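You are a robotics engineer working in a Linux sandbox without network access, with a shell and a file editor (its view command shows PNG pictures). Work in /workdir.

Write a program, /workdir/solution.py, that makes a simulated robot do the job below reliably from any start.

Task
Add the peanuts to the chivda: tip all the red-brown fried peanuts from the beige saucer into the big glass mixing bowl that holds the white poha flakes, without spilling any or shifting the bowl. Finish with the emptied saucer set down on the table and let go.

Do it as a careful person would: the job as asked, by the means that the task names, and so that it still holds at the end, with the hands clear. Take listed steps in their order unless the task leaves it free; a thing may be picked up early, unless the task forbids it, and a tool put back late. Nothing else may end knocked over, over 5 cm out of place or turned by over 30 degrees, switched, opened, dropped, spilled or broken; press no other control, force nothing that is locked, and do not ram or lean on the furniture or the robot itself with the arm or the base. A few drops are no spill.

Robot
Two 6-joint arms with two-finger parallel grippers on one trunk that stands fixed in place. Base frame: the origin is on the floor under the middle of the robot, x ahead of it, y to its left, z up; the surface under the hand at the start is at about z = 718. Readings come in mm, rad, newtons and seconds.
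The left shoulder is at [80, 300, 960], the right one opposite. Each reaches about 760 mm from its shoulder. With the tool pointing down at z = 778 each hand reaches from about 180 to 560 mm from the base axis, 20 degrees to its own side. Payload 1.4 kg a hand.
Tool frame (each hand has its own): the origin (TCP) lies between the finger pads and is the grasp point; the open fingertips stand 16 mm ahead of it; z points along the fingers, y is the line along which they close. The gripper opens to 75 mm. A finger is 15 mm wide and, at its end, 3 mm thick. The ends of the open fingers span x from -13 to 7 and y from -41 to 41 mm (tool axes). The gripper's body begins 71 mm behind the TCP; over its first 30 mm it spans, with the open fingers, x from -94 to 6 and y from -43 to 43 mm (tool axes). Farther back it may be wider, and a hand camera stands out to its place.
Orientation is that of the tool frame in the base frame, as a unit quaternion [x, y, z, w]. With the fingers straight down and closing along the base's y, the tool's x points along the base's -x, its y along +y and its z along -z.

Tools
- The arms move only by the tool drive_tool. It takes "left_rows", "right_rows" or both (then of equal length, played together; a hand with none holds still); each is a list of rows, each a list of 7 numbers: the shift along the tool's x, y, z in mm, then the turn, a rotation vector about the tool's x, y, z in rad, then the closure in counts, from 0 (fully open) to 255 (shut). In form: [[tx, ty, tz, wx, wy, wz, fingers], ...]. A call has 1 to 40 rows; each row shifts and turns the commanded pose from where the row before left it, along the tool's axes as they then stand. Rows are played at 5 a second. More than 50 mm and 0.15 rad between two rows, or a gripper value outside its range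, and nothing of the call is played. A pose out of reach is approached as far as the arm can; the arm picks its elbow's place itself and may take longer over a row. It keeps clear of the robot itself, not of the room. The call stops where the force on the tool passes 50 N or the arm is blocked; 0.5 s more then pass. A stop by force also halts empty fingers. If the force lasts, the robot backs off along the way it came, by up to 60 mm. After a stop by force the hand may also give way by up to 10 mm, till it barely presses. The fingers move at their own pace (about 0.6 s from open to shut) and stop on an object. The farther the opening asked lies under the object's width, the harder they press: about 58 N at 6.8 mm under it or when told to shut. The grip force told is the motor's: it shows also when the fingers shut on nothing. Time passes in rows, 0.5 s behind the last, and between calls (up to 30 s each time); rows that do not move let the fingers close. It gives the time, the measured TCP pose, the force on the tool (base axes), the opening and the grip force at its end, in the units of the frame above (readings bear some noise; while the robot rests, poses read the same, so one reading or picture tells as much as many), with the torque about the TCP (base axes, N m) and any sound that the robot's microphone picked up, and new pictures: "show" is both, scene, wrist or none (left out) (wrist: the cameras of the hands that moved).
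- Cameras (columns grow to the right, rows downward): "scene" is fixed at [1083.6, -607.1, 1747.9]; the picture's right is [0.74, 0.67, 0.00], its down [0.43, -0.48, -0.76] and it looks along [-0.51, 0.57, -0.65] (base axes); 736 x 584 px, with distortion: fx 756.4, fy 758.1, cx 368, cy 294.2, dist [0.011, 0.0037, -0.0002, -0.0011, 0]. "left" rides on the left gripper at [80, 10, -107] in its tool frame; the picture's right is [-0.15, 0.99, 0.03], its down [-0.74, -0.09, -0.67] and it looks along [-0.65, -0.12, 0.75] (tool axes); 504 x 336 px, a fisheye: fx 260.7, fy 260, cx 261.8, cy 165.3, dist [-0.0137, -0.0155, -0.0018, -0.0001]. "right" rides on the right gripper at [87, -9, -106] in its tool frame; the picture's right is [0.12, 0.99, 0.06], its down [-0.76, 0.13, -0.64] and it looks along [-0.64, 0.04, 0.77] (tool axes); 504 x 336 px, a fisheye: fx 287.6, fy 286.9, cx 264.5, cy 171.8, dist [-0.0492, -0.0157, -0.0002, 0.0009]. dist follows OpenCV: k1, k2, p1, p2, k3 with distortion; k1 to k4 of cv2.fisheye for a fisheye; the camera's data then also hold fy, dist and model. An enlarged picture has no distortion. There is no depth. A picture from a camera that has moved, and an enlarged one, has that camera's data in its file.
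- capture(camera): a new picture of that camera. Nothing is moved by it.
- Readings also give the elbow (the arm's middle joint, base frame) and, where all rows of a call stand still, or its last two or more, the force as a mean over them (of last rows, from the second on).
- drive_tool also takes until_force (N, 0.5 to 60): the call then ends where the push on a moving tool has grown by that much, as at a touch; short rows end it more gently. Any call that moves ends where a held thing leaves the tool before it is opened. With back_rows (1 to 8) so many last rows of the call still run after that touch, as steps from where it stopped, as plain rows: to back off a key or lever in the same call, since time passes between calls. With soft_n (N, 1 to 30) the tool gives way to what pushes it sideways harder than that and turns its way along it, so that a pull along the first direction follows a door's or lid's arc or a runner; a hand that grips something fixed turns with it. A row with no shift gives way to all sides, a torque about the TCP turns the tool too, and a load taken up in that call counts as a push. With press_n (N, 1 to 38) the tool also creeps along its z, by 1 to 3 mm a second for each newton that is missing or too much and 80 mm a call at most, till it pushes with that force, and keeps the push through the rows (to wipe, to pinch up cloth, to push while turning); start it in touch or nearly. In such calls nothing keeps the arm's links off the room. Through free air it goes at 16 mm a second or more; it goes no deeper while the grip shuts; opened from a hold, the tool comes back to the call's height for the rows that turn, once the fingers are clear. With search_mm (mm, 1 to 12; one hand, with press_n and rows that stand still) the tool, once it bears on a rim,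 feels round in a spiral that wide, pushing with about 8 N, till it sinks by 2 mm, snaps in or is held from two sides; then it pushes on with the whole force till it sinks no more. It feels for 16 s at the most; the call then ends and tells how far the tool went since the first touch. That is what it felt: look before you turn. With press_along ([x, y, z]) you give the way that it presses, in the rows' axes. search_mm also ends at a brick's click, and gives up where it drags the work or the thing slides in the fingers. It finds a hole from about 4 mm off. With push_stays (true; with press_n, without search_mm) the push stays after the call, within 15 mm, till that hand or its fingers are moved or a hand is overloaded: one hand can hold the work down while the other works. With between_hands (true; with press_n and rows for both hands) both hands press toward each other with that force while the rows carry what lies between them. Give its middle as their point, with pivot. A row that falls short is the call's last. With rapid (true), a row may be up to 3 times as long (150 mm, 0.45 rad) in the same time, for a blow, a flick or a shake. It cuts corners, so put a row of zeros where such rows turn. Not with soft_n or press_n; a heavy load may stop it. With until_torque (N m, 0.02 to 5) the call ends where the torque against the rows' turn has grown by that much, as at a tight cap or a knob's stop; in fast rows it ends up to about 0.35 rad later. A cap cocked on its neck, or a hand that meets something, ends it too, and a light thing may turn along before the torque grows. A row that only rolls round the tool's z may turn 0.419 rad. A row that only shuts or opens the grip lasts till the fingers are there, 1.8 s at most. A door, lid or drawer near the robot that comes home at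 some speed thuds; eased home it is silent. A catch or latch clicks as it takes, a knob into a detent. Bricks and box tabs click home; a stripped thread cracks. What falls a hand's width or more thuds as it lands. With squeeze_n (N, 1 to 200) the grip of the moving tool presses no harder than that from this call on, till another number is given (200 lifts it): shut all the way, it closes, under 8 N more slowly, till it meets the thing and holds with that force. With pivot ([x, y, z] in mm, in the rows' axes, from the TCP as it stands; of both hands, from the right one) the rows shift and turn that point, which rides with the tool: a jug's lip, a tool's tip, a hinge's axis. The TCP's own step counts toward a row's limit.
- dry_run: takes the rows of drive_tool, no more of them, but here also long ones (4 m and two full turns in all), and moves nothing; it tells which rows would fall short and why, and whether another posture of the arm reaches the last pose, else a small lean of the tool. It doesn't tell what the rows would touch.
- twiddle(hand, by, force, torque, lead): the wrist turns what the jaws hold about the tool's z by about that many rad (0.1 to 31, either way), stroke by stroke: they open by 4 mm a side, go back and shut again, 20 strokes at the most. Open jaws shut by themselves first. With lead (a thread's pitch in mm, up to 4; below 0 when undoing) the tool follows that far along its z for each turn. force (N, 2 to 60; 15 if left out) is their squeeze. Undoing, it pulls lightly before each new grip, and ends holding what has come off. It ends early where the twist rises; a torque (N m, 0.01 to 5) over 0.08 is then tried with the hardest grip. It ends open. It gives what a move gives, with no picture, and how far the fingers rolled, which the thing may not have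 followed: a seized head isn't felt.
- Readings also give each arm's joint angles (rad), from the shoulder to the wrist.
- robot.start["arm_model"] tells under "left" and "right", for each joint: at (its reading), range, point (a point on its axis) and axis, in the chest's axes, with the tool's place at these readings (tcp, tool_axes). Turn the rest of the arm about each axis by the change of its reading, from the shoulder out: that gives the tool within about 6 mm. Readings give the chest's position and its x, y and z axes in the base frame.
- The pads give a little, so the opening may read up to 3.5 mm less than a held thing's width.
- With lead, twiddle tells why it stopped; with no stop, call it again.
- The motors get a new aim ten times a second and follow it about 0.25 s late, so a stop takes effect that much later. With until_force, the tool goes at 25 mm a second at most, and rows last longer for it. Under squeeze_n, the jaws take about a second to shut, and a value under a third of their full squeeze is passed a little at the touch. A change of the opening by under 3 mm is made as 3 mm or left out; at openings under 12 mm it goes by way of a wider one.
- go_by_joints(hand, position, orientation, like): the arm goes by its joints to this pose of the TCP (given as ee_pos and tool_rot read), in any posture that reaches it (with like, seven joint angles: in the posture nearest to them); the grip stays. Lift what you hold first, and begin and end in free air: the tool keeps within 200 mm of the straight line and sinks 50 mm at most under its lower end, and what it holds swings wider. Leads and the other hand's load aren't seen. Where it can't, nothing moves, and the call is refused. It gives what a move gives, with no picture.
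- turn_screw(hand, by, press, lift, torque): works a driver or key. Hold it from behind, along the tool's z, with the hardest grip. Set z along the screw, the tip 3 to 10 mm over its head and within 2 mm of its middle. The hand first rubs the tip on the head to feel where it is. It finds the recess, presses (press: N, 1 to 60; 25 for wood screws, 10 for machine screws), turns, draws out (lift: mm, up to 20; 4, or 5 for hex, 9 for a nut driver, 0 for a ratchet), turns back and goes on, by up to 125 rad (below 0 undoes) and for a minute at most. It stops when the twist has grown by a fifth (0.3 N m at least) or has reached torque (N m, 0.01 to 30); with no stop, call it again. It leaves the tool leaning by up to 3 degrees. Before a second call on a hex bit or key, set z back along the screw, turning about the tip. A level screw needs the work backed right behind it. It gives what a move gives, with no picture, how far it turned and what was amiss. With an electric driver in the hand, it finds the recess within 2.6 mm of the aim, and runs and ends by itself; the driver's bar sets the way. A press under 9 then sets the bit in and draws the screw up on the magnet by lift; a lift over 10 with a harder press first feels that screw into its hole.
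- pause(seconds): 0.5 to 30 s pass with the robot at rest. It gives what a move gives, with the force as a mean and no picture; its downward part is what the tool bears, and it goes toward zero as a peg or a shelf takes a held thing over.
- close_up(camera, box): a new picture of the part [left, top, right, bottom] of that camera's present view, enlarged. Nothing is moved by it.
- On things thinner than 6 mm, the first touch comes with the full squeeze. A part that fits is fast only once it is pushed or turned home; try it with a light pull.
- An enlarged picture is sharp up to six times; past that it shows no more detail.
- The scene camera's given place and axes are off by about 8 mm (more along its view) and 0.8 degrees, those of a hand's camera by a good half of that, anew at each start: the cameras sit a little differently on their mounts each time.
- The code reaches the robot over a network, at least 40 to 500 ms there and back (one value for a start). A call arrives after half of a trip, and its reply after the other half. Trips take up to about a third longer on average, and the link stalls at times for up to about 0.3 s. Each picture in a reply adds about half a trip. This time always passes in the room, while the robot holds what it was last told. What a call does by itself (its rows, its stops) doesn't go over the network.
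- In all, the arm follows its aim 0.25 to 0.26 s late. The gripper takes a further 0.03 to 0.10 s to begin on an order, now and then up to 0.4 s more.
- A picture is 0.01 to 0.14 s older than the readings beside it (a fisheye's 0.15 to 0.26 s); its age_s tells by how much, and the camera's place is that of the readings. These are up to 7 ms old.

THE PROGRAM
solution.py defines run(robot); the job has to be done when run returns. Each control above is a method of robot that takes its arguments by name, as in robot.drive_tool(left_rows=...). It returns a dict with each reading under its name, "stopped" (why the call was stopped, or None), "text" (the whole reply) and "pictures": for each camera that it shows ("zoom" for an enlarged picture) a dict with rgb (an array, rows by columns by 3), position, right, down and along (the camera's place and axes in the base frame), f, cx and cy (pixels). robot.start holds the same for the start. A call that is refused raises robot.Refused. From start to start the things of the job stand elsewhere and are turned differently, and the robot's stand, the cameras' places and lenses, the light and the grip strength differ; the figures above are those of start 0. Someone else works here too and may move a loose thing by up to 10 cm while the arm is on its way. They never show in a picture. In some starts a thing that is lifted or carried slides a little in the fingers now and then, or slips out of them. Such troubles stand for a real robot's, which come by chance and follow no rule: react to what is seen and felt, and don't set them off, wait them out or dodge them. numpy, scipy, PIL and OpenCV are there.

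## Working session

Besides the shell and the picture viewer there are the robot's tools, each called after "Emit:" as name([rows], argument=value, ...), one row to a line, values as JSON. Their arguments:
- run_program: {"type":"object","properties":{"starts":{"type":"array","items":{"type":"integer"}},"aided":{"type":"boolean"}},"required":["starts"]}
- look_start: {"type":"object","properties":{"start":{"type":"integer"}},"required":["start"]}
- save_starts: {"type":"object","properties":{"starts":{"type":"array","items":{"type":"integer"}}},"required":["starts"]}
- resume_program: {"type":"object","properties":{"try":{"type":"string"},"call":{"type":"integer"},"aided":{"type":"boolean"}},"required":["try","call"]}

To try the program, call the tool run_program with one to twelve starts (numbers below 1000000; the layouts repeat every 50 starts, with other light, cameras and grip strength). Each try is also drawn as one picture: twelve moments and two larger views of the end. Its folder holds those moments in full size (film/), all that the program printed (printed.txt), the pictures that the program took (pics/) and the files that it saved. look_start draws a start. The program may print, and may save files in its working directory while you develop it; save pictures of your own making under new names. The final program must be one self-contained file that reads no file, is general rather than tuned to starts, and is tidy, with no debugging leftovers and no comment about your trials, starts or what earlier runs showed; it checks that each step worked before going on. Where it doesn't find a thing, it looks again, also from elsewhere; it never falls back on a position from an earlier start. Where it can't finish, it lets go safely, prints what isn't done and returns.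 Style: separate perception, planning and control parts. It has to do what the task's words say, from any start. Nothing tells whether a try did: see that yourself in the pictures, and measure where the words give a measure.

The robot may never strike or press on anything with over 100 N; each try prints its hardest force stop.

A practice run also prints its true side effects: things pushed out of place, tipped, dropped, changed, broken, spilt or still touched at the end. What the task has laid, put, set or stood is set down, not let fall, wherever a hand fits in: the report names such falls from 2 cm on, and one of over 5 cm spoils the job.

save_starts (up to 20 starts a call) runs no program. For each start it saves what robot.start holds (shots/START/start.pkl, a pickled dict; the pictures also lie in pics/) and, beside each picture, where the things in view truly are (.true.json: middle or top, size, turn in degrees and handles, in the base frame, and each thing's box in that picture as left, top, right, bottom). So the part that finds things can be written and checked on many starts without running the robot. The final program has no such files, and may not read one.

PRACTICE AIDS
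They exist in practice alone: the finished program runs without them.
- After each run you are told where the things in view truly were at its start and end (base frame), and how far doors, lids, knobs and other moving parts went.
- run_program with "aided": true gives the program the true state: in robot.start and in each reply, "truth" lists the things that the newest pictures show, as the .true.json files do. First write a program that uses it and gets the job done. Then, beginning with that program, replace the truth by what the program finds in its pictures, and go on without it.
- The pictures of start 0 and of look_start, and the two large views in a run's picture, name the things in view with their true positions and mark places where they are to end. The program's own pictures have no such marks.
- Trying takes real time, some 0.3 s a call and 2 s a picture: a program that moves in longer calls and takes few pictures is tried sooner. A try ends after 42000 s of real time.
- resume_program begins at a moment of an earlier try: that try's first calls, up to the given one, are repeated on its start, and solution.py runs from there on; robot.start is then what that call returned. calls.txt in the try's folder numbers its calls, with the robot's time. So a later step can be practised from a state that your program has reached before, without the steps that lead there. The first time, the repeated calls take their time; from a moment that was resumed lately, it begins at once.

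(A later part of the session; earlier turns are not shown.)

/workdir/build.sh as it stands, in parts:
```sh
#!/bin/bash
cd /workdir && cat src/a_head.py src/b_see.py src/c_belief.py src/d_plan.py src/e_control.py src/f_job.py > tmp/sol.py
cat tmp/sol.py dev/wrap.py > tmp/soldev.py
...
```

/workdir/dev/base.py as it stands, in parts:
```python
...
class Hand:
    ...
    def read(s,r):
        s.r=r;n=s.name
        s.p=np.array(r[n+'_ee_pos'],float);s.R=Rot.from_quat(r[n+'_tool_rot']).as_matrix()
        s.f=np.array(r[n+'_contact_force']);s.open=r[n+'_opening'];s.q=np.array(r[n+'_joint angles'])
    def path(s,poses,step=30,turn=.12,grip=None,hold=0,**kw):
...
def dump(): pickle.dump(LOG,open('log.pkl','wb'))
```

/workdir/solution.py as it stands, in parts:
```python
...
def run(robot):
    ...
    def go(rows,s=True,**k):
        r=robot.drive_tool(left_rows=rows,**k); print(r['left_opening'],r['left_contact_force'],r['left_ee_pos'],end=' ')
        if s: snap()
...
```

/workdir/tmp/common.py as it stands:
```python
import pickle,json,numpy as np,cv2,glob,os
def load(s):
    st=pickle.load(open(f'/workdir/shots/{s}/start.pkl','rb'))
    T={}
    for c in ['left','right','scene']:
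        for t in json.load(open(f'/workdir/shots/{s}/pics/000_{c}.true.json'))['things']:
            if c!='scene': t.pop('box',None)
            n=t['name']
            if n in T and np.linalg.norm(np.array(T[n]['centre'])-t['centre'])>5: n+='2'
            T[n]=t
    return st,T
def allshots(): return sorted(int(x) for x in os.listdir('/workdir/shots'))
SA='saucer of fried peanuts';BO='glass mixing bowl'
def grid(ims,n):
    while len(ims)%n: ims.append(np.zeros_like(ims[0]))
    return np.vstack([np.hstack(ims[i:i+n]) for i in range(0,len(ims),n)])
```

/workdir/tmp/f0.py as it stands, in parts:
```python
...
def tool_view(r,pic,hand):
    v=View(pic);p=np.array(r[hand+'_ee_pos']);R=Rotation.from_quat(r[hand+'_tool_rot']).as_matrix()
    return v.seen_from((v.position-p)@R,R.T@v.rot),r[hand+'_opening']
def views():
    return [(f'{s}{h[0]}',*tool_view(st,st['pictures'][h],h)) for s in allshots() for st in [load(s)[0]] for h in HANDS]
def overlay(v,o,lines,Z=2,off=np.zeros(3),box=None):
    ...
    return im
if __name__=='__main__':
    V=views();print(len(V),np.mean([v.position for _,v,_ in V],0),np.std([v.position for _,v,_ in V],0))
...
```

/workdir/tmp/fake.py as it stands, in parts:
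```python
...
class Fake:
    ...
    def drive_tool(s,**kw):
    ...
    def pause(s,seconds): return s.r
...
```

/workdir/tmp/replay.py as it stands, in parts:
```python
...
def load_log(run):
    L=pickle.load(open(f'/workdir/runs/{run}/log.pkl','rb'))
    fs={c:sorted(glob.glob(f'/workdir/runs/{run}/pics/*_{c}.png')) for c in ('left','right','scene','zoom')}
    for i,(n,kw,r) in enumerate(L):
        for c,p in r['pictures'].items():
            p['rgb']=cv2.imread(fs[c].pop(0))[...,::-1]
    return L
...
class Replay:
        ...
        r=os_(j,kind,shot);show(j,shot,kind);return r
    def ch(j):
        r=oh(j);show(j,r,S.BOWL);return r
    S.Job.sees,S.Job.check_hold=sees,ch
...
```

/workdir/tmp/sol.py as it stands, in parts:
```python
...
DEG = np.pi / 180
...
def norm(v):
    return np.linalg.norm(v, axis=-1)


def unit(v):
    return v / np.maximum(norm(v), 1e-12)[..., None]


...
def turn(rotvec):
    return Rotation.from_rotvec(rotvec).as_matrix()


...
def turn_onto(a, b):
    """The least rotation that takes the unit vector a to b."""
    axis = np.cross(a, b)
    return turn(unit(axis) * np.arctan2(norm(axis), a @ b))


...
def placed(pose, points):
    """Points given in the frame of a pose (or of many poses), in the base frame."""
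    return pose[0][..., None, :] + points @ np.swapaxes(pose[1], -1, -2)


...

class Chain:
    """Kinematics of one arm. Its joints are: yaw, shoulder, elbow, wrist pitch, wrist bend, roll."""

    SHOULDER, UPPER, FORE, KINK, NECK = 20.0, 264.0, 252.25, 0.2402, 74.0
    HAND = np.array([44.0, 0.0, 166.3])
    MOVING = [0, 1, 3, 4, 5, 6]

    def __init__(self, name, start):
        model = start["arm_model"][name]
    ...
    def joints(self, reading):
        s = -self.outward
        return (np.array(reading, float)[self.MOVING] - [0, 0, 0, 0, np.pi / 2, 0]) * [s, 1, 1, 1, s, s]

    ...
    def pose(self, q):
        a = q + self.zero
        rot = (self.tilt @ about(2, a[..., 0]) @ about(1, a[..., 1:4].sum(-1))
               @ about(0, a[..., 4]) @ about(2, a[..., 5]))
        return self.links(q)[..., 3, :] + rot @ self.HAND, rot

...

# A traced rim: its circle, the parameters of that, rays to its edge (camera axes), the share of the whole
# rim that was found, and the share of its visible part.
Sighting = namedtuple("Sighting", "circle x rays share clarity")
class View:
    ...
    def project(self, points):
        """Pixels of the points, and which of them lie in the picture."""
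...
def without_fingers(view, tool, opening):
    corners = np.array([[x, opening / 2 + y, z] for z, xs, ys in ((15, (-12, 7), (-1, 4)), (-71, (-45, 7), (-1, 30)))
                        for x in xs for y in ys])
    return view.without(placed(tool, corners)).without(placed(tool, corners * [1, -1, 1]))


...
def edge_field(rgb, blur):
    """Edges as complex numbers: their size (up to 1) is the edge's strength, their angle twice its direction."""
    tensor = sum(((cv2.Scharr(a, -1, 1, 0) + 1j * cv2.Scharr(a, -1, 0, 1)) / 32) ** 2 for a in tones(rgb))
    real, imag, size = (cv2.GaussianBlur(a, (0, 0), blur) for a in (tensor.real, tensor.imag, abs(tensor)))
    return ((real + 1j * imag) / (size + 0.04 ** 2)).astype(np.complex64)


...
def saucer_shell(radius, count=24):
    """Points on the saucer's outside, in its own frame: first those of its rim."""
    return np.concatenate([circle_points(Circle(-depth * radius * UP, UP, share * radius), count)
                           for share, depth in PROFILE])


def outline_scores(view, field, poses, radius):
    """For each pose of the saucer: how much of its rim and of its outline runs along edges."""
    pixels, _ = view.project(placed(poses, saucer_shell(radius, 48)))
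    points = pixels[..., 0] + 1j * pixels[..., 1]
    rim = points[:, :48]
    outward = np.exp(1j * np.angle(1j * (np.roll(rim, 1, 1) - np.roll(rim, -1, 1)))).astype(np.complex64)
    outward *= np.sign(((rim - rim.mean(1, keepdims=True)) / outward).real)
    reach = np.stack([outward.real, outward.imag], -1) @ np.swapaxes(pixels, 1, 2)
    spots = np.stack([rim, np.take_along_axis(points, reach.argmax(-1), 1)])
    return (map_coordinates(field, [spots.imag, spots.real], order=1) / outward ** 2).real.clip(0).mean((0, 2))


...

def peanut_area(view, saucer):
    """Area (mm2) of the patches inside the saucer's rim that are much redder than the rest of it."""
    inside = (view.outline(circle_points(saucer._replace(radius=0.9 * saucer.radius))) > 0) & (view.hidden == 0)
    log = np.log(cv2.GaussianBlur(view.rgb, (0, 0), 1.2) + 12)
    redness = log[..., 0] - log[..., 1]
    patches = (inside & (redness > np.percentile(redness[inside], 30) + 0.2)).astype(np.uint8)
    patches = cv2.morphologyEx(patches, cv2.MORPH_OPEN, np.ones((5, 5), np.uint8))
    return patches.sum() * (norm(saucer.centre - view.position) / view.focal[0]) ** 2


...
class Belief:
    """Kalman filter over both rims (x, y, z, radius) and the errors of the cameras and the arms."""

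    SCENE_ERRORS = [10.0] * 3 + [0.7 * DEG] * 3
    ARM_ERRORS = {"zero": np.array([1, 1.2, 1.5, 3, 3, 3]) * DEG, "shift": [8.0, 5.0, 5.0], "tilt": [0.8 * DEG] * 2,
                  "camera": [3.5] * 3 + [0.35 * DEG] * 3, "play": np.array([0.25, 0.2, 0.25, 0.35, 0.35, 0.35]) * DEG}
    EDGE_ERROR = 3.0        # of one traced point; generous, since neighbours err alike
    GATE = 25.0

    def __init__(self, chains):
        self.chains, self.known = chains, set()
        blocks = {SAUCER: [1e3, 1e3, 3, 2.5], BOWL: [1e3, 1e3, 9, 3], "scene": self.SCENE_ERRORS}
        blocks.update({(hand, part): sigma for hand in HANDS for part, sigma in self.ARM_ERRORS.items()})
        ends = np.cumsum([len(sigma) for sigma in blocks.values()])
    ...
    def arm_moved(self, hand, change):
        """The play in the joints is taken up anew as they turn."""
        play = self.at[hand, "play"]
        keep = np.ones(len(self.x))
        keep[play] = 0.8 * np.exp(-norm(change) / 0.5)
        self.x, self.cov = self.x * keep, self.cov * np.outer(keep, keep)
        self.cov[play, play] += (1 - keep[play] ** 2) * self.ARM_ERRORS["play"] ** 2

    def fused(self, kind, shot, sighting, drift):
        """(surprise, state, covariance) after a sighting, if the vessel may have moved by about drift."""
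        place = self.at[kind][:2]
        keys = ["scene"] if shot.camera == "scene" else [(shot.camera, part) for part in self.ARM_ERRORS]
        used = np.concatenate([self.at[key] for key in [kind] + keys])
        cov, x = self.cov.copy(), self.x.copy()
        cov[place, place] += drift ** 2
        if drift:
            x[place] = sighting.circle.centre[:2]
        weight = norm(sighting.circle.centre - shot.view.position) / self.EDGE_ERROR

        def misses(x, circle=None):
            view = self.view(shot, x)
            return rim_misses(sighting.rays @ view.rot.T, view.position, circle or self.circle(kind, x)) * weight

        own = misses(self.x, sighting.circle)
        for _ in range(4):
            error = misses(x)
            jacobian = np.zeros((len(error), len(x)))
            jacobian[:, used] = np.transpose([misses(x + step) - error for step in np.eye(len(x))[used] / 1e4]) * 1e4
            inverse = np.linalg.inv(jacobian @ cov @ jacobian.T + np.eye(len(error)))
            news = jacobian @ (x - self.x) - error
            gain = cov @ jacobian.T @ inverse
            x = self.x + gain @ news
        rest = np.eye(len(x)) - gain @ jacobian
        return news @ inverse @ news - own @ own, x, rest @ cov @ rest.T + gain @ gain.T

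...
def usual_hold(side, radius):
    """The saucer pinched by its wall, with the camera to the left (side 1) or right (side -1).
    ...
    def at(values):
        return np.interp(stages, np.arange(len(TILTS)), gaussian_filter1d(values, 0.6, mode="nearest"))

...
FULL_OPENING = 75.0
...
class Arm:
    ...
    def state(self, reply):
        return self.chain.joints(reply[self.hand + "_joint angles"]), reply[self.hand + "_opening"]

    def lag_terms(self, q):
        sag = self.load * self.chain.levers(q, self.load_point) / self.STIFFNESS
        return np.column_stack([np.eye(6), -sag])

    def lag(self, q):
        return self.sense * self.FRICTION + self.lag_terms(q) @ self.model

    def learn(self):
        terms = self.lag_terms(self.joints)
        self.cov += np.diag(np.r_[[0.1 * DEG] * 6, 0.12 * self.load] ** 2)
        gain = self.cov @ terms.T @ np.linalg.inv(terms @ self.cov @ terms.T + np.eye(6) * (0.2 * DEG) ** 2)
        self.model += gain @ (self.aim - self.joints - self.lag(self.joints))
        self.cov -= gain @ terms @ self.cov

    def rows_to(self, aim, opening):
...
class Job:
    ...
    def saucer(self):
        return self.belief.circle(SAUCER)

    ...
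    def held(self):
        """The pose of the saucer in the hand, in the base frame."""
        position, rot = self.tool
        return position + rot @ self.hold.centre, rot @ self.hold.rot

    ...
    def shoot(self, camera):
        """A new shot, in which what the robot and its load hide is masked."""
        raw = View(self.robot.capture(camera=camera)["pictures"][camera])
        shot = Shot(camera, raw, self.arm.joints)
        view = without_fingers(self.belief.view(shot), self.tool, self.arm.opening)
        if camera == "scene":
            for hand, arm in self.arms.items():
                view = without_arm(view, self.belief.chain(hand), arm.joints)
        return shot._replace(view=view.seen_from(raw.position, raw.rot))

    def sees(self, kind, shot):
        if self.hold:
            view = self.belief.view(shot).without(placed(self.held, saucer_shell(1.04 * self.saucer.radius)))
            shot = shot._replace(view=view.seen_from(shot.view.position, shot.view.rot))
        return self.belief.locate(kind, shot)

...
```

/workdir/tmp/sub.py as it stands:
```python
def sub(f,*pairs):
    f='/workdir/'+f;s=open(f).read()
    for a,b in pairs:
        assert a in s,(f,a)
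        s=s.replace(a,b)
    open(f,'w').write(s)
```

View /workdir/tmp/m0.png

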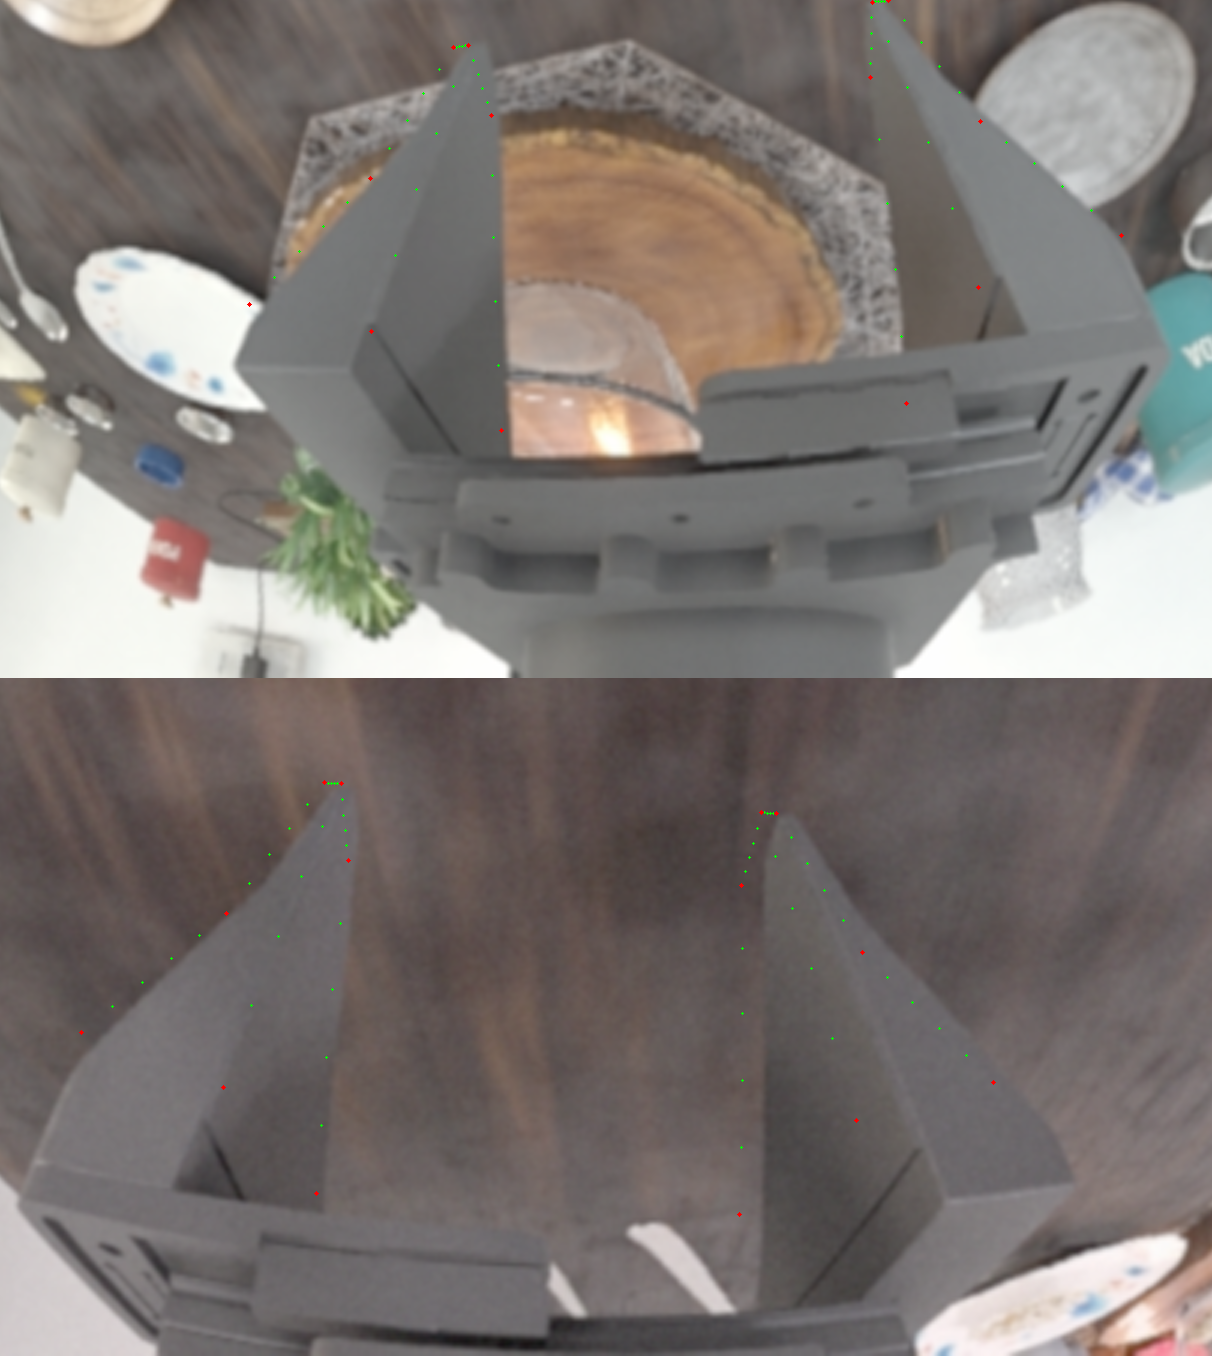

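```bash
cd /workdir && cat > tmp/f1.py <<'E'
from f0 import *
from scipy.optimize import minimize
np.set_printoptions(precision=1,suppress=True,linewidth=200)
ZO=[-45,-20,-5,16];ZI=[16,0,-30]
def lines(m):
    return [[(7,y,z) for y,z in zip(m[:4],ZO[:3]+[m[8]])]+[(7,0,m[8])]+[(x,0,z) for x,z in zip(m[4:7],[m[8]]+ZI[1:])],[(7,0,m[8]),(7,0,m[7]),(-25,0,m[7])]]
def segs(m,o):
    t=(np.arange(8)[:,None]+.5)/8
    P=[];D=[]
    for L in lines(m):
        L=np.array(L,float)+[0,o/2,0]
        for a,b in zip(L,L[1:]):
            n=max(2,int(min(norm(b-a),40)/3)) if 0 else (2 if norm(b-a)<6 else 8)
            t=(np.arange(n)[:,None]+.5)/n
            P.append(a+t*(b-a));D.append(np.tile(unit(b-a),(n,1)))
    P=np.concatenate(P);D=np.concatenate(D);S=np.stack([P,P+D]);return np.concatenate([S,S*[1,-1,1]],1)
def score(v,field,S,x):
    px,ins=v.project(S[:,None]-x[:,None]);p=px[...,0]+1j*px[...,1];d=(p[1]-p[0]);d/=abs(d)
    return (-(map_coordinates(field,[p[0].imag,p[0].real],order=1)/d**2).real).clip(0).mean(-1)
def fit(v,E,S):
    rnd=np.random.default_rng(0);best=np.zeros((1,3))
    for spread,blur in ((1.3,3.0),(0.6,2.0),(0.35,1.4),(0.2,1.0),(0.12,.7),(.06,.7)):
        f=gaussian_filter(E,blur)*max(blur/1.5,1)
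        x=np.r_[best,best[np.arange(700)%len(best)]+spread*rnd.normal(size=(700,3))]
        s=score(v,f,S,3.5*x)-.004*norm(x)**2;best=x[np.argsort(-s)[:20]]
    return 3.5*best[0],s.max(),f
if __name__=='__main__':
    V=views();E=[edge_field(v.rgb,.7) for _,v,_ in V]
    m=np.array([21,9,5.5,3,-10,-20,-42,-47,16.])
    for it in range(4):
        R=[fit(v,e,segs(m,o)) for (_,v,o),e in zip(V,E)]
        X=np.array([r[0] for r in R]);s=np.array([r[1] for r in R]);print('mean',X.mean(0),'sd',X.std(0),'score',np.percentile(s,[0,10,50,90])*100)
        good=np.argsort(-s)[:70];Xc=X-X.mean(0)
        F=[gaussian_filter(E[i],1.5 if it<2 else .8) for i in good]
        f=lambda m:-np.mean([score(V[i][1],F[k],segs(m,V[i][2]),Xc[i:i+1])[0] for k,i in enumerate(good)])
        m=minimize(f,m,method='Powell',options=dict(maxiter=2,xtol=.02)).x;print(m,f(m))
    pickle.dump((m,X,s),open('/workdir/tmp/fing.pkl','wb'))
    o=np.argsort(s)
    cv2.imwrite('/workdir/tmp/m0.png',grid([overlay(V[i][1],V[i][2],lines(m),1.6,X[i])[130:,60:-60] for i in list(o[:5])+[o[60]]],2))
E
cd tmp && time OMP_NUM_THREADS=1 python3 f1.py
```

```text
mean [-0.   0.8  1.3] sd [3.8 3.  4.2] score [38.3 45.3 51.5 57.7]
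[ 19.8   9.5   5.3   2.2  -8.7 -19.6 -37.3   6.7  13.1] -0.4721191
mean [ 0.5  0.9 -1.2] sd [3.8 3.  4.1] score [44.3 49.8 56.9 64.5]
[ 20.1   9.4   5.1   2.3  -8.9 -19.4 -37.5  10.6  14. ] -0.4998176
mean [ 0.3  0.9 -0.8] sd [3.8 3.  4.1] score [46.6 54.3 62.  70.8]
[ 20.1   9.4   5.2   2.3  -8.9 -19.3 -37.5  13.3  14.2] -0.56783265
mean [ 0.3  0.9 -0.6] sd [3.8 3.  4.2] score [47.  54.9 62.8 72. ]
[ 20.1   9.4   5.2   2.3  -8.8 -19.4 -37.6  13.5  14.3] -0.56830686
real	1m4.741s
user	0m57.445s
sys	0m7.283s
```

View /workdir/tmp/m0.png

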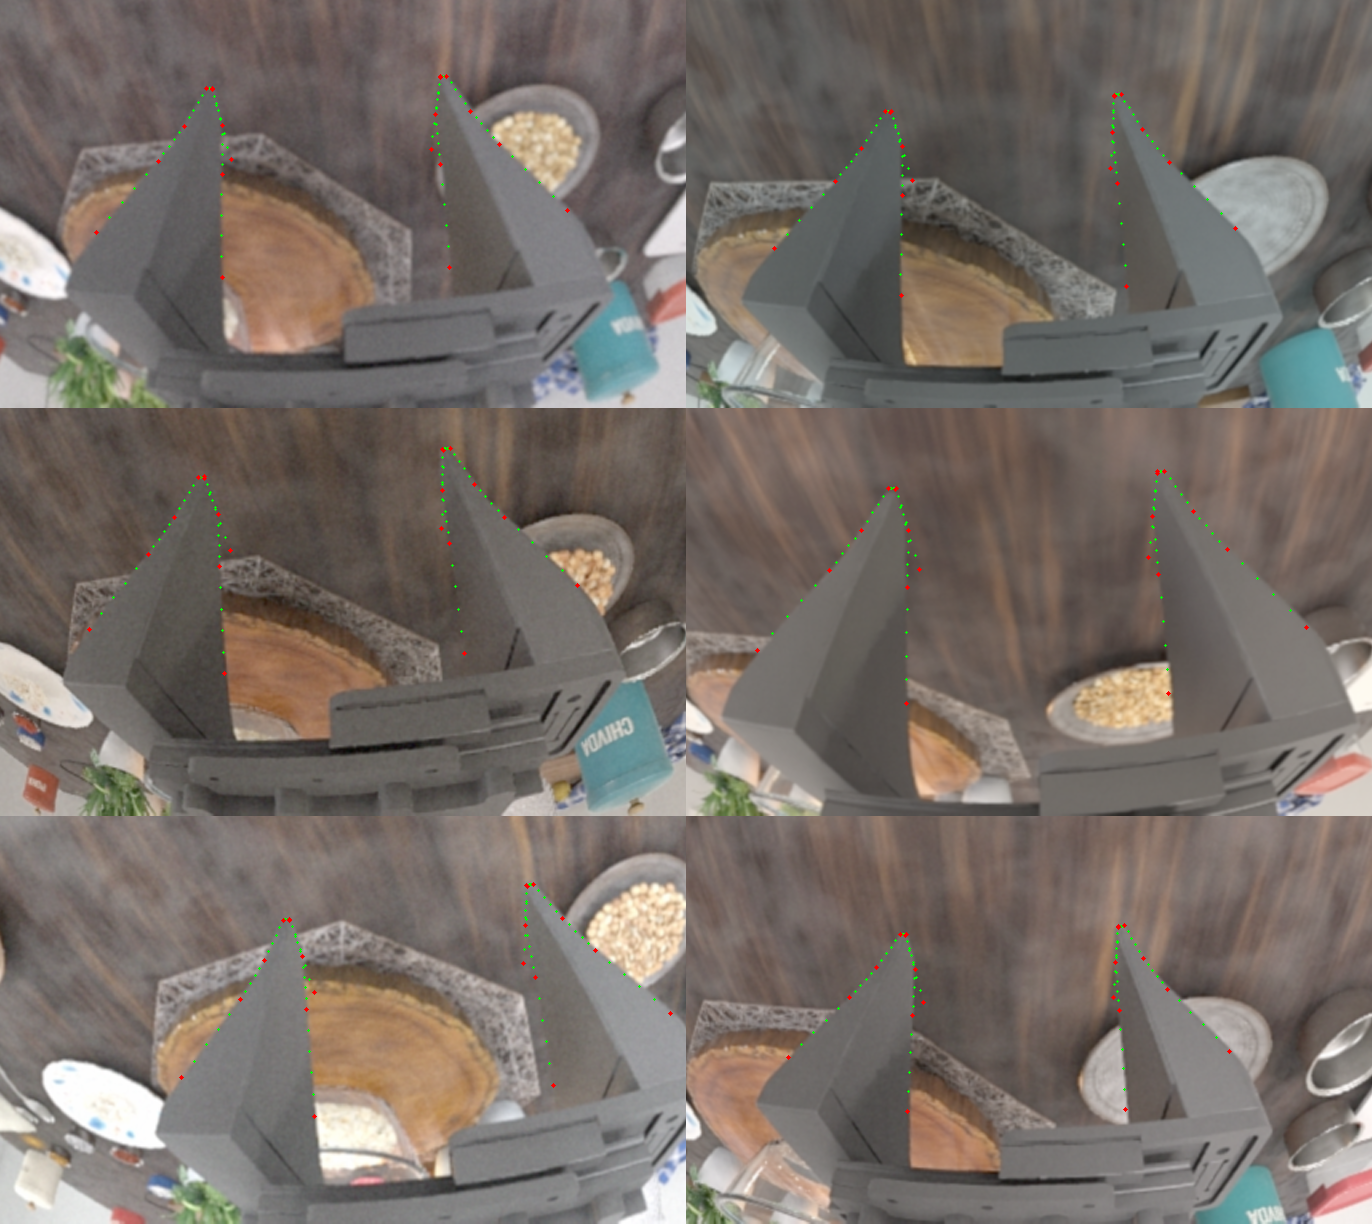

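```bash
cd /workdir && cat > tmp/f2.py <<'E'
import f1
from f1 import *
from replay import load_log
A=[(7,20.1,-45),(7,9.4,-20),(7,5.2,-5),(7,2.3,14.3),(7,0,14.3),(-8.8,0,14.3),(-19.4,0,0),(-37.6,0,-30)]
variants={'sil':[A],'sil+front':[A,[(7,0,14.3),(7,0,-20),(7,0,-50)]]}
D=[]
for run in sorted(os.listdir('/workdir/runs')):
    if not run.startswith('020'): continue
    L=load_log(run);W=[]
    for i,e in enumerate(L):
        if 't' in e[2]: r=e[2]
        if 'left' in e[2]['pictures'] and r['left_opening']>70: W.append(tool_view(r,e[2]['pictures']['left'],'left'))
    D.append((run,W[:4]))
for name,Ls in variants.items():
    f1.lines=lambda m:Ls;sd=[]
    for run,W in D:
        E=[edge_field(v.rgb,.7) for v,o in W]
        X=np.array([fit(v,e,segs(0,o))[0] for (v,o),e in zip(W,E)]);a=fit(W[0][0],np.mean(E[:3],0),segs(0,W[0][1]));sd.append(X.var(0,ddof=1))
        if name=='sil': print(run,*X,'all',a[0],'%.2f'%a[1])
    print(name,np.sqrt(np.mean(sd,0))*10)
E
cd tmp && time OMP_NUM_THREADS=1 python3 f2.py
```

```text
020_start10 [ 0.1  5.  -5.9] [ 0.5  4.6 -3.5] [ 0.2  5.  -5. ] [-0.   4.9 -4.6] all [ 0.2  4.9 -4.9] 0.64
020_start13 [-0.5 -6.  -0.7] [ 0.2 -6.2 -1.1] [ 0.2 -6.4 -3.3] [-0.1 -6.3 -1.4] all [-0.3 -6.  -1.3] 0.58
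020_start17 [5.2 5.9 0. ] [5.8 6.4 1.2] [4.7 6.3 0.5] [5.2 5.8 0.1] all [5.3 5.9 0.4] 0.64
020_start18 [2.5 1.1 0.1] [3.  1.2 0.9] [2.8 1.1 0. ] [2.5 1.5 1.1] all [2.7 1.1 0. ] 0.66
020_start19 [-3.2 -4.8  7.3] [-1.5 -4.8  5.5] [-3.5 -4.5  8.3] [-3.2 -4.7  6.4] all [-3.2 -4.8  7.7] 0.57
020_start2 [-4.5 -0.8  1.9] [-4.7 -0.5  3.8] [-4.5 -0.3  2.2] [-4.8 -0.5  2.7] all [-4.4 -0.7  2.1] 0.65
020_start20 [-0.9 -4.6  1.7] [-0.6 -4.4  3.8] [-0.  -4.5  1.1] [ 0.  -4.7  1.2] all [-0.7 -4.4  1.6] 0.67
020_start22 [-3.2  1.   3.3] [-3.3  0.7  3.4] [-3.4  0.4  2.9] [-3.3  0.6  2.4] all [-3.2  1.   3.4] 0.63
020_start23 [ 0.8  1.1 -2. ] [ 1.2  1.4 -0.7] [ 0.6  1.2 -0.7] [ 0.9  0.9 -1.3] all [ 0.7  1.1 -1.5] 0.66
020_start26 [0.3 4.6 3.4] [1.3 4.8 3.2] [0.9 4.6 3.4] [0.5 4.3 3.5] all [0.5 4.5 3.6] 0.65
020_start27 [-0.4  0.  -2.2] [ 0.3 -0.2 -1.3] [-0.2 -0.3 -2.2] [-0.6 -0.3 -1.6] all [-0.3 -0.  -1.9] 0.68
020_start6 [2.5 2.6 3.8] [2.9 3.  5.2] [2.9 2.9 3.6] [2.8 3.1 4.4] all [2.5 2.7 4.5] 0.68
sil [4.  2.  8.1]
sil+front [3.2 2.1 7.2]
real	0m15.939s
user	0m14.121s
sys	0m1.758s
```

```bash
cd /workdir && python3 - <<'E'
import sys; sys.path.insert(0,'tmp')
from sub import sub
s=open('src/b_see.py').read()
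i=s.index('def outline_scores');j=s.index('def peanut_area')
s=s[:i]+'''def as_complex(pixels):
    return pixels[..., 0] + 1j * pixels[..., 1]


def fit_outline(view, outlines, count):
    """Finds count parameters, of about unit size, at which an outline runs along the picture's edges.

    outlines gives for rows of parameters their points in the picture and the unit normals there.
    Also tells how much of the outline runs along edges, for the parameters found and for zeros.
    """
    def scores(x):
        spots, normals = outlines(x)
        along = map_coordinates(field, [spots.imag, spots.real], order=1) / normals ** 2
        return along.real.clip(0).mean(1) - 0.004 * norm(x) ** 2

    edges = edge_field(view.rgb, 0.7) * (view.hidden == 0)
    random = np.random.default_rng(0)
    best = zeros = np.zeros((1, count))
    for spread, blur in ((1.3, 3.0), (0.6, 2.0), (0.35, 1.4), (0.2, 1.0), (0.12, 0.7), (0.06, 0.7)):
        field = gaussian_filter(edges, blur) * max(blur / 1.5, 1)
        x = np.r_[best, zeros, best[np.arange(700) % len(best)] + spread * random.normal(size=(700, count))]
        best = x[np.argsort(-scores(x))[:20]]
    return best[0], *scores(np.r_[best[:1], zeros])


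def trace_fingers(view, tool, opening):
    """How far a hand's camera lies from its given place (tool axes), by the outline of the open fingers."""
    def outlines(x):
        spots, ahead = as_complex(view.project(placed(tool, points[:, None] - CAMERA_DOUBT * x[:, None]))[0])
        return spots, 1j * np.exp(1j * np.angle(ahead - spots))

    points = np.concatenate([np.linspace(a, b, int(norm(b - a) / 2.5) + 1, endpoint=False)
                             for a, b in zip(FINGER_OUTLINE, FINGER_OUTLINE[1:])]) + [0, opening / 2, 0]
    points = np.stack([(points[:-1] + points[1:]) / 2, points[1:]])
    points = np.concatenate([points, points * [1, -1, 1]], 1)
    x, score, _ = fit_outline(view, outlines, 3)
    return CAMERA_DOUBT * x if score > 0.35 else None


def trace_held(view, tool, hold, radius, doubt):
    """The saucer's pose in the fingers, where it may have shifted and turned by about doubt from the given hold."""
    def holds(x):
        swing = turn(x[..., 3:] * doubt[3:])
        return swing @ hold.centre + x[..., :3] * doubt[:3], swing @ hold.rot

    def outlines(x):
        centre, rot = holds(x)
        pixels, _ = view.project(placed((placed(tool, centre), tool[1] @ rot), saucer_shell(radius, 48)))
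        points = as_complex(pixels)
        rim = points[:, :48]
        outward = np.exp(1j * np.angle(1j * (np.roll(rim, 1, 1) - np.roll(rim, -1, 1)))).astype(np.complex64)
        outward *= np.sign(((rim - rim.mean(1, keepdims=True)) / outward).real)
        reach = np.stack([outward.real, outward.imag], -1) @ np.swapaxes(pixels, 1, 2)
        return np.hstack([rim, np.take_along_axis(points, reach.argmax(-1), 1)]), np.tile(outward, 2)

    x, new, old = fit_outline(view, outlines, 6)
    if new < old + 0.05:
        return hold
    centre, rot = holds(x)
    return hold._replace(centre=centre, rot=turn_onto(hold.rot[:, 2], rot[:, 2]) @ hold.rot)


'''+s[j:]
open('src/b_see.py','w').write(s)
sub('src/b_see.py',("""
# A traced rim:""","""
# The outline of a shut finger, as the hand's camera sees it, in the tool frame; and how far off that camera may be.
FINGER_OUTLINE = np.array([[7, 20.1, -45], [7, 9.4, -20], [7, 5.2, -5], [7, 2.3, 14.3], [7, 0, 14.3],
                           [-8.8, 0, 14.3], [-19.4, 0, 0], [-37.6, 0, -30]])
CAMERA_DOUBT = 3.5

# A traced rim:"""))
sub('src/c_belief.py',('"camera": [3.5] * 3 + [0.35 * DEG] * 3, "play"','"camera": [CAMERA_DOUBT] * 3 + [0.35 * DEG] * 3,\n                  "play"'),
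('''    def fused(self''','''    def calibrate(self, shot, opening):
        """Learns where a hand's camera sits from the open fingers in its picture."""
        tool = self.chains[shot.camera].pose(shot.joints)
        shift = trace_fingers(shot.view, tool, opening)
        if shift is None:
            return
        lever = FINGER_OUTLINE.mean(0) * [1, 0, 1] - (shot.view.position - tool[0]) @ tool[1]
        terms = np.zeros((3, len(self.x)))
        terms[:, self.at[shot.camera, "camera"]] = np.hstack([np.eye(3), np.cross(np.eye(3), lever).T])
        self.x, self.cov = kalman(self.x, self.cov, terms, shift - terms @ self.x, [0.6, 0.4, 1.0])

    def fused(self'''))
sub('src/a_head.py',('''class Chain:''','''def kalman(x, cov, terms, news, noise):
    """A state and its covariance after a linear measurement that differs by news from what was expected."""
    gain = cov @ terms.T @ np.linalg.inv(terms @ cov @ terms.T + np.eye(len(news)) * np.square(noise))
    rest = np.eye(len(x)) - gain @ terms
    return x + gain @ news, rest @ cov @ rest.T + gain * np.square(noise) @ gain.T


class Chain:'''))
sub('src/e_control.py',("""        gain = self.cov @ terms.T @ np.linalg.inv(terms @ self.cov @ terms.T + np.eye(6) * (0.2 * DEG) ** 2)
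        self.model += gain @ (self.aim - self.joints - self.lag(self.joints))
        self.cov -= gain @ terms @ self.cov
""","""        self.model, self.cov = kalman(self.model, self.cov, self.lag_terms(self.joints), news, 0.2 * DEG)
"""),("        terms = self.lag_terms(self.joints)\n","        news = self.aim - self.joints - self.lag(self.joints)\n"))
sub('src/f_job.py',('''        """A new shot, in which what the robot and its load hide is masked."""
''','''        """A new shot, in which what the robot hides is masked."""
'''),("""        view = without_fingers(""","""        if camera != "scene" and self.arm.asked_opening == FULL_OPENING:
            self.belief.calibrate(shot, self.arm.opening)
        view = without_fingers("""))
E
./build.sh; sed -i 's/def ch(j):/def ch(j,*a):/; s/r=oh(j);/r=oh(j,*a);/' tmp/replay.py
python3 - <<'E'
import sys;sys.path.insert(0,'/workdir/tmp')
from replay import *
from sol import *
np.set_printoptions(precision=2,suppress=True)
L=load_log('020_start10');c=Chain('left',L[0][2])
d=np.array([(np.array(e[2]['left_ee_pos'])-P[0])@P[1] for e in L if 't' in e[2] for P in [c.pose(c.joints(e[2]['left_joint angles']))]]);print(d.mean(0),d.std(0))
E
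cat > tmp/g2.py <<'E'
"""g2.py RUN..: replays up to the first hold with the present program; where the wall lay in the tool frame at the edge and after the grip"""
import sys;sys.path.insert(0,'/workdir/tmp')
from replay import *
import sol as S
np.set_printoptions(precision=1,suppress=True,linewidth=200)
def where(j,tool,c,n):
    p=S.placed(tool,np.array([[-S.PAD,0,0]]))[0];d=p-c;d=S.unit(d-n*(d@n));e=(c+j.saucer.radius*d-p)@tool[1]
    return np.array([-e[1]*j.side,-e[2]])
for run in sys.argv[1:]:
    L=load_log(run);j=S.Job(Replay(run));k=[i for i,e in enumerate(L) if 'squeeze_n' in e[1]][0]
    hand=[a for a in L[k][1] if a.endswith('_rows')][0][:-5];j.arm=j.arms[hand];n=0;out=[]
    class Cam:
        def capture(s,camera): return L[i][2]
    j.robot=Cam()
    for i,(name,kw,r) in enumerate(L):
        if 't' in r:
            for h,a in j.arms.items():
                b=a.joints;a.joints,a.opening=a.state(r);a.asked_opening=75 if a.opening>70 else 0
                if h+'_rows' in kw: j.belief.arm_moved(h,a.joints-b)
        if name!='capture': continue
        shot=j.shoot(kw['camera']);T=[t for t in r.get('truth') or [] if t['name']==SA]
        j.side=1 if j.tool[1][2,1]>0 else -1
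        if i>k:
            h=S.trace_held(j.belief.view(shot),j.tool,S.usual_hold(j.side,j.saucer.radius),j.saucer.radius,S.GRIP_DOUBT);j.hold=h
            print(run[4:],j.side,'near/edge (up,bite)',*out[-2:],'end(unmoved)',where(j,j.tool,j.saucer.centre,S.UP),'held',where(j,j.tool,j.held[0],j.held[1][:,2]),'cx %.0f'%h.centre[0],'op',j.arm.opening,'err',err,'r %.1f/%.1f'%(j.saucer.radius,r0),'moved',np.round((np.array(T[0]['centre'])-c0)@S.unit(j.tool[1][:,2]*[1,1,0]),1));break
        if kw['camera']=='scene': j.sees(S.BOWL,shot);j.sees(S.SAUCER,shot)
        else:
            j.sees(S.SAUCER if n else S.BOWL,shot);n+=1
            if T and n>1: out.append(where(j,j.tool,j.saucer.centre,S.UP));c0=np.array(T[0]['centre']);err=j.saucer.centre-[*c0[:2],T[0]['foot_top_z'][1]];r0=T[0]['size'][0]/2
E
OMP_NUM_THREADS=1 python3 tmp/g2.py $(ls runs | grep ^020)
```

```text
[0.02 0.08 0.02] [0.32 0.35 0.27]
start10 1 near/edge (up,bite) [ -1.5 -24. ] [-1.7 -8.9] end(unmoved) [10.8  8. ] held [ 0.2 -2.8] cx 0 op 4.0 err [-8.7  1.3 -0.9] r 76.8/76.5 moved 12.5
start13 -1 near/edge (up,bite) [ -3.5 -26.7] [-4.  -9.9] end(unmoved) [8.3 5.3] held [1.8 1.4] cx -2 op 4.9 err [ 2.1  3.7 -3.8] r 67.7/66.5 moved 8.0
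start17 1 near/edge (up,bite) [ -4.7 -28.9] [ -1.6 -12.7] end(unmoved) [6.8 4.4] held [1.6 0.8] cx -4 op 3.7 err [-0.4  0.4 -4.9] r 74.9/74.5 moved 6.9
start18 -1 near/edge (up,bite) [  0.1 -30.1] [ -0.1 -13.7] end(unmoved) [8.  3.8] held [ 1.4 -0.2] cx -4 op 4.4 err [ 1.7 -0.  -5.2] r 75.5/74.5 moved 6.6
start19 -1 near/edge (up,bite) [ -0.3 -34.6] [ -2.1 -19.3] end(unmoved) [ 4.6 -0.8] held [ 1.  -7.9] cx -5 op 4.8 err [  5.8  -5.8 -11.2] r 68.1/68.0 moved 1.0
start2 -1 near/edge (up,bite) [ -0.2 -31.2] [  0.9 -16.2] end(unmoved) [4.5 0.1] held [1.7 0.2] cx -7 op 5.0 err [ 4.1 -6.7 -7.6] r 70.7/68.5 moved 1.2
start20 -1 near/edge (up,bite) [ -2.4 -30. ] [ -3.3 -14.5] end(unmoved) [7.4 2.3] held [2.2 1.1] cx -2 op 5.0 err [ 0.9 -1.4 -6.9] r 70.4/69.0 moved 5.8
start22 -1 near/edge (up,bite) [  1.1 -32.3] [  1.2 -15.8] end(unmoved) [4. 2.] held [2.2 4.6] cx -6 op 4.2 err [-11.   -2.6  -7.1] r 67.4/67.0 moved 1.0
start23 -1 near/edge (up,bite) [  0.9 -27.6] [ -2.2 -12.7] end(unmoved) [8.2 4.7] held [2.1 0.4] cx -1 op 5.0 err [ 4.1 -2.  -7. ] r 75.2/74.0 moved 8.5
start26 1 near/edge (up,bite) [ -1.1 -30.3] [ -2.4 -14.6] end(unmoved) [0.5 3. ] held [0.5 4.5] cx -3 op 5.0 err [-3.5  1.2 -3.7] r 73.8/73.5 moved -3.9
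start27 -1 near/edge (up,bite) [ -2.6 -29. ] [ -1.2 -12.4] end(unmoved) [7.9 4.3] held [2. 1.] cx -2 op 5.3 err [ 7.8 -1.5 -9.1] r 73.4/73.0 moved 7.8
start6 1 near/edge (up,bite) [ -0.6 -30.5] [ -3.  -14.6] end(unmoved) [5.1 1.4] held [1.7 0.5] cx -1 op 5.0 err [ 0.5  1.8 -2.1] r 76.5/75.5 moved 1.8
```

```bash
cd /workdir && grep -n 'grip 9' runs/020_start10/printed.txt runs/020_start23/printed.txt && cat > solution.py <<'E'
import cv2, numpy as np
def run(robot):
    Z=[];W=[]
    r=robot.pause(seconds=.5);P=np.array(r['left_ee_pos'])
    def px(c):
        p=robot.capture(camera=c)['pictures'][c];d=P-p['position'];v=np.array([d@p['right'],d@p['down']])/(d@p['along'])
        return (v*p['f']+[p['cx'],p['cy']]).round()
    a,b=px('scene'),px('left')
    def snap():
        r=robot.close_up(camera='scene',box=[int(x) for x in (*(a-[38,26]),*(a+[38,34]))])
        Z.append(cv2.resize(np.asarray(r['pictures']['zoom']['rgb'])[...,::-1],(360,284),interpolation=cv2.INTER_AREA))
        r=robot.close_up(camera='left',box=[int(x) for x in (*(b-[60,50]),*(b+[60,30]))])
        W.append(cv2.resize(np.asarray(r['pictures']['zoom']['rgb'])[...,::-1],(360,240),interpolation=cv2.INTER_AREA))
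        print([(t['centre'],t.get('tilt')) for t in r['truth'] if 'peanut' in t['name']])
    def go(rows,s=True,**k):
        r=robot.drive_tool(left_rows=rows,**k); print(r['left_opening'],r['left_contact_force'],r['left_ee_pos'],end=' ')
        if s: snap()
    c=255*(1-9/75);print(P);snap()
    go([[0,0,0,0,0,0,c]]*2,squeeze_n=6)
    for i in range(4): go([[0,0,1.5,0,0,0,c]]*3)
    cv2.imwrite('z.png',(255*(np.vstack([np.hstack(Z[:3]),np.hstack(W[:3]),np.hstack(Z[3:]),np.hstack(W[3:])])/255)**.7).astype(np.uint8))
E
```

```text
runs/020_start10/printed.txt:27:[ 22  47.4] grip 9.0 8.4 0.0
runs/020_start23/printed.txt:23:[ 18  35.7] grip 9.0 7.6 0.9
```

Emit:
resume_program(try="020_start10", call=21, aided=true)

```text
start 10: the program ran to its end; ended at 61 s after 20 calls; force stops 0; side effects: peanut plate is still touched; picture: runs/028_start10/film.png
truly, at the start (base frame, mm): saucer of fried peanuts middle [414.0, -81.0, 862.0], turned -46.0 degrees; glass mixing bowl middle [818.0, 256.0, 920.0], turned 145.0 degrees; napkin middle [690.0, -426.0, 849.0], its own corners [[585.0, -313.0, 847.0], [585.0, -320.0, 849.0], [593.0, -318.0, 850.0], [597.0, -315.0, 851.0]], 26% lying open; spoon middle [687.0, -169.0, 857.0], turned -3.0 degrees; teaspoon middle [727.0, -256.0, 855.0], turned -31.0 degrees; round wooden board middle [813.0, 269.0, 861.0], turned -92.0 degrees; saucer of chana dal middle [702.0, 595.0, 859.0], turned -45.0 degrees; salt cup middle [833.0, -239.0, 859.0], turned -100.0 degrees; openwork place mat middle [836.0, 271.0, 848.0], turned -92.0 degrees
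truly, at the end (base frame, mm): saucer of fried peanuts middle [417.0, -82.0, 862.0], turned -44.0 degrees; glass mixing bowl middle [818.0, 256.0, 920.0], turned 145.0 degrees; spoon middle [687.0, -169.0, 857.0], turned -3.0 degrees; flowered plate middle [752.0, -22.0, 860.0], turned -64.0 degrees; napkin middle [690.0, -426.0, 849.0], its own corners [[585.0, -313.0, 847.0], [585.0, -320.0, 849.0], [593.0, -318.0, 850.0], [597.0, -315.0, 851.0]], 26% lying open; teaspoon middle [727.0, -256.0, 855.0], turned -31.0 degrees
[335.1 -39.  890.7]
[([414.0, -81.0, 862.0], 0)]
8.4 [-1.3, 0.7, 0.3] [336.4, -42.1, 892.9] [([414.0, -81.0, 862.0], 0)]
8.4 [-2.0, 3.6, 1.0] [338.0, -43.2, 890.0] [([414.0, -81.0, 862.0], 0)]
8.4 [-2.2, 4.0, 1.0] [340.7, -45.6, 888.7] [([416.0, -82.0, 862.0], 0)]
8.4 [-2.0, 3.9, 1.2] [344.2, -48.2, 886.0] [([417.0, -82.0, 862.0], 0)]
8.4 [-2.6, 3.8, 2.5] [346.8, -50.1, 883.5] [([417.0, -82.0, 862.0], 0)]
```

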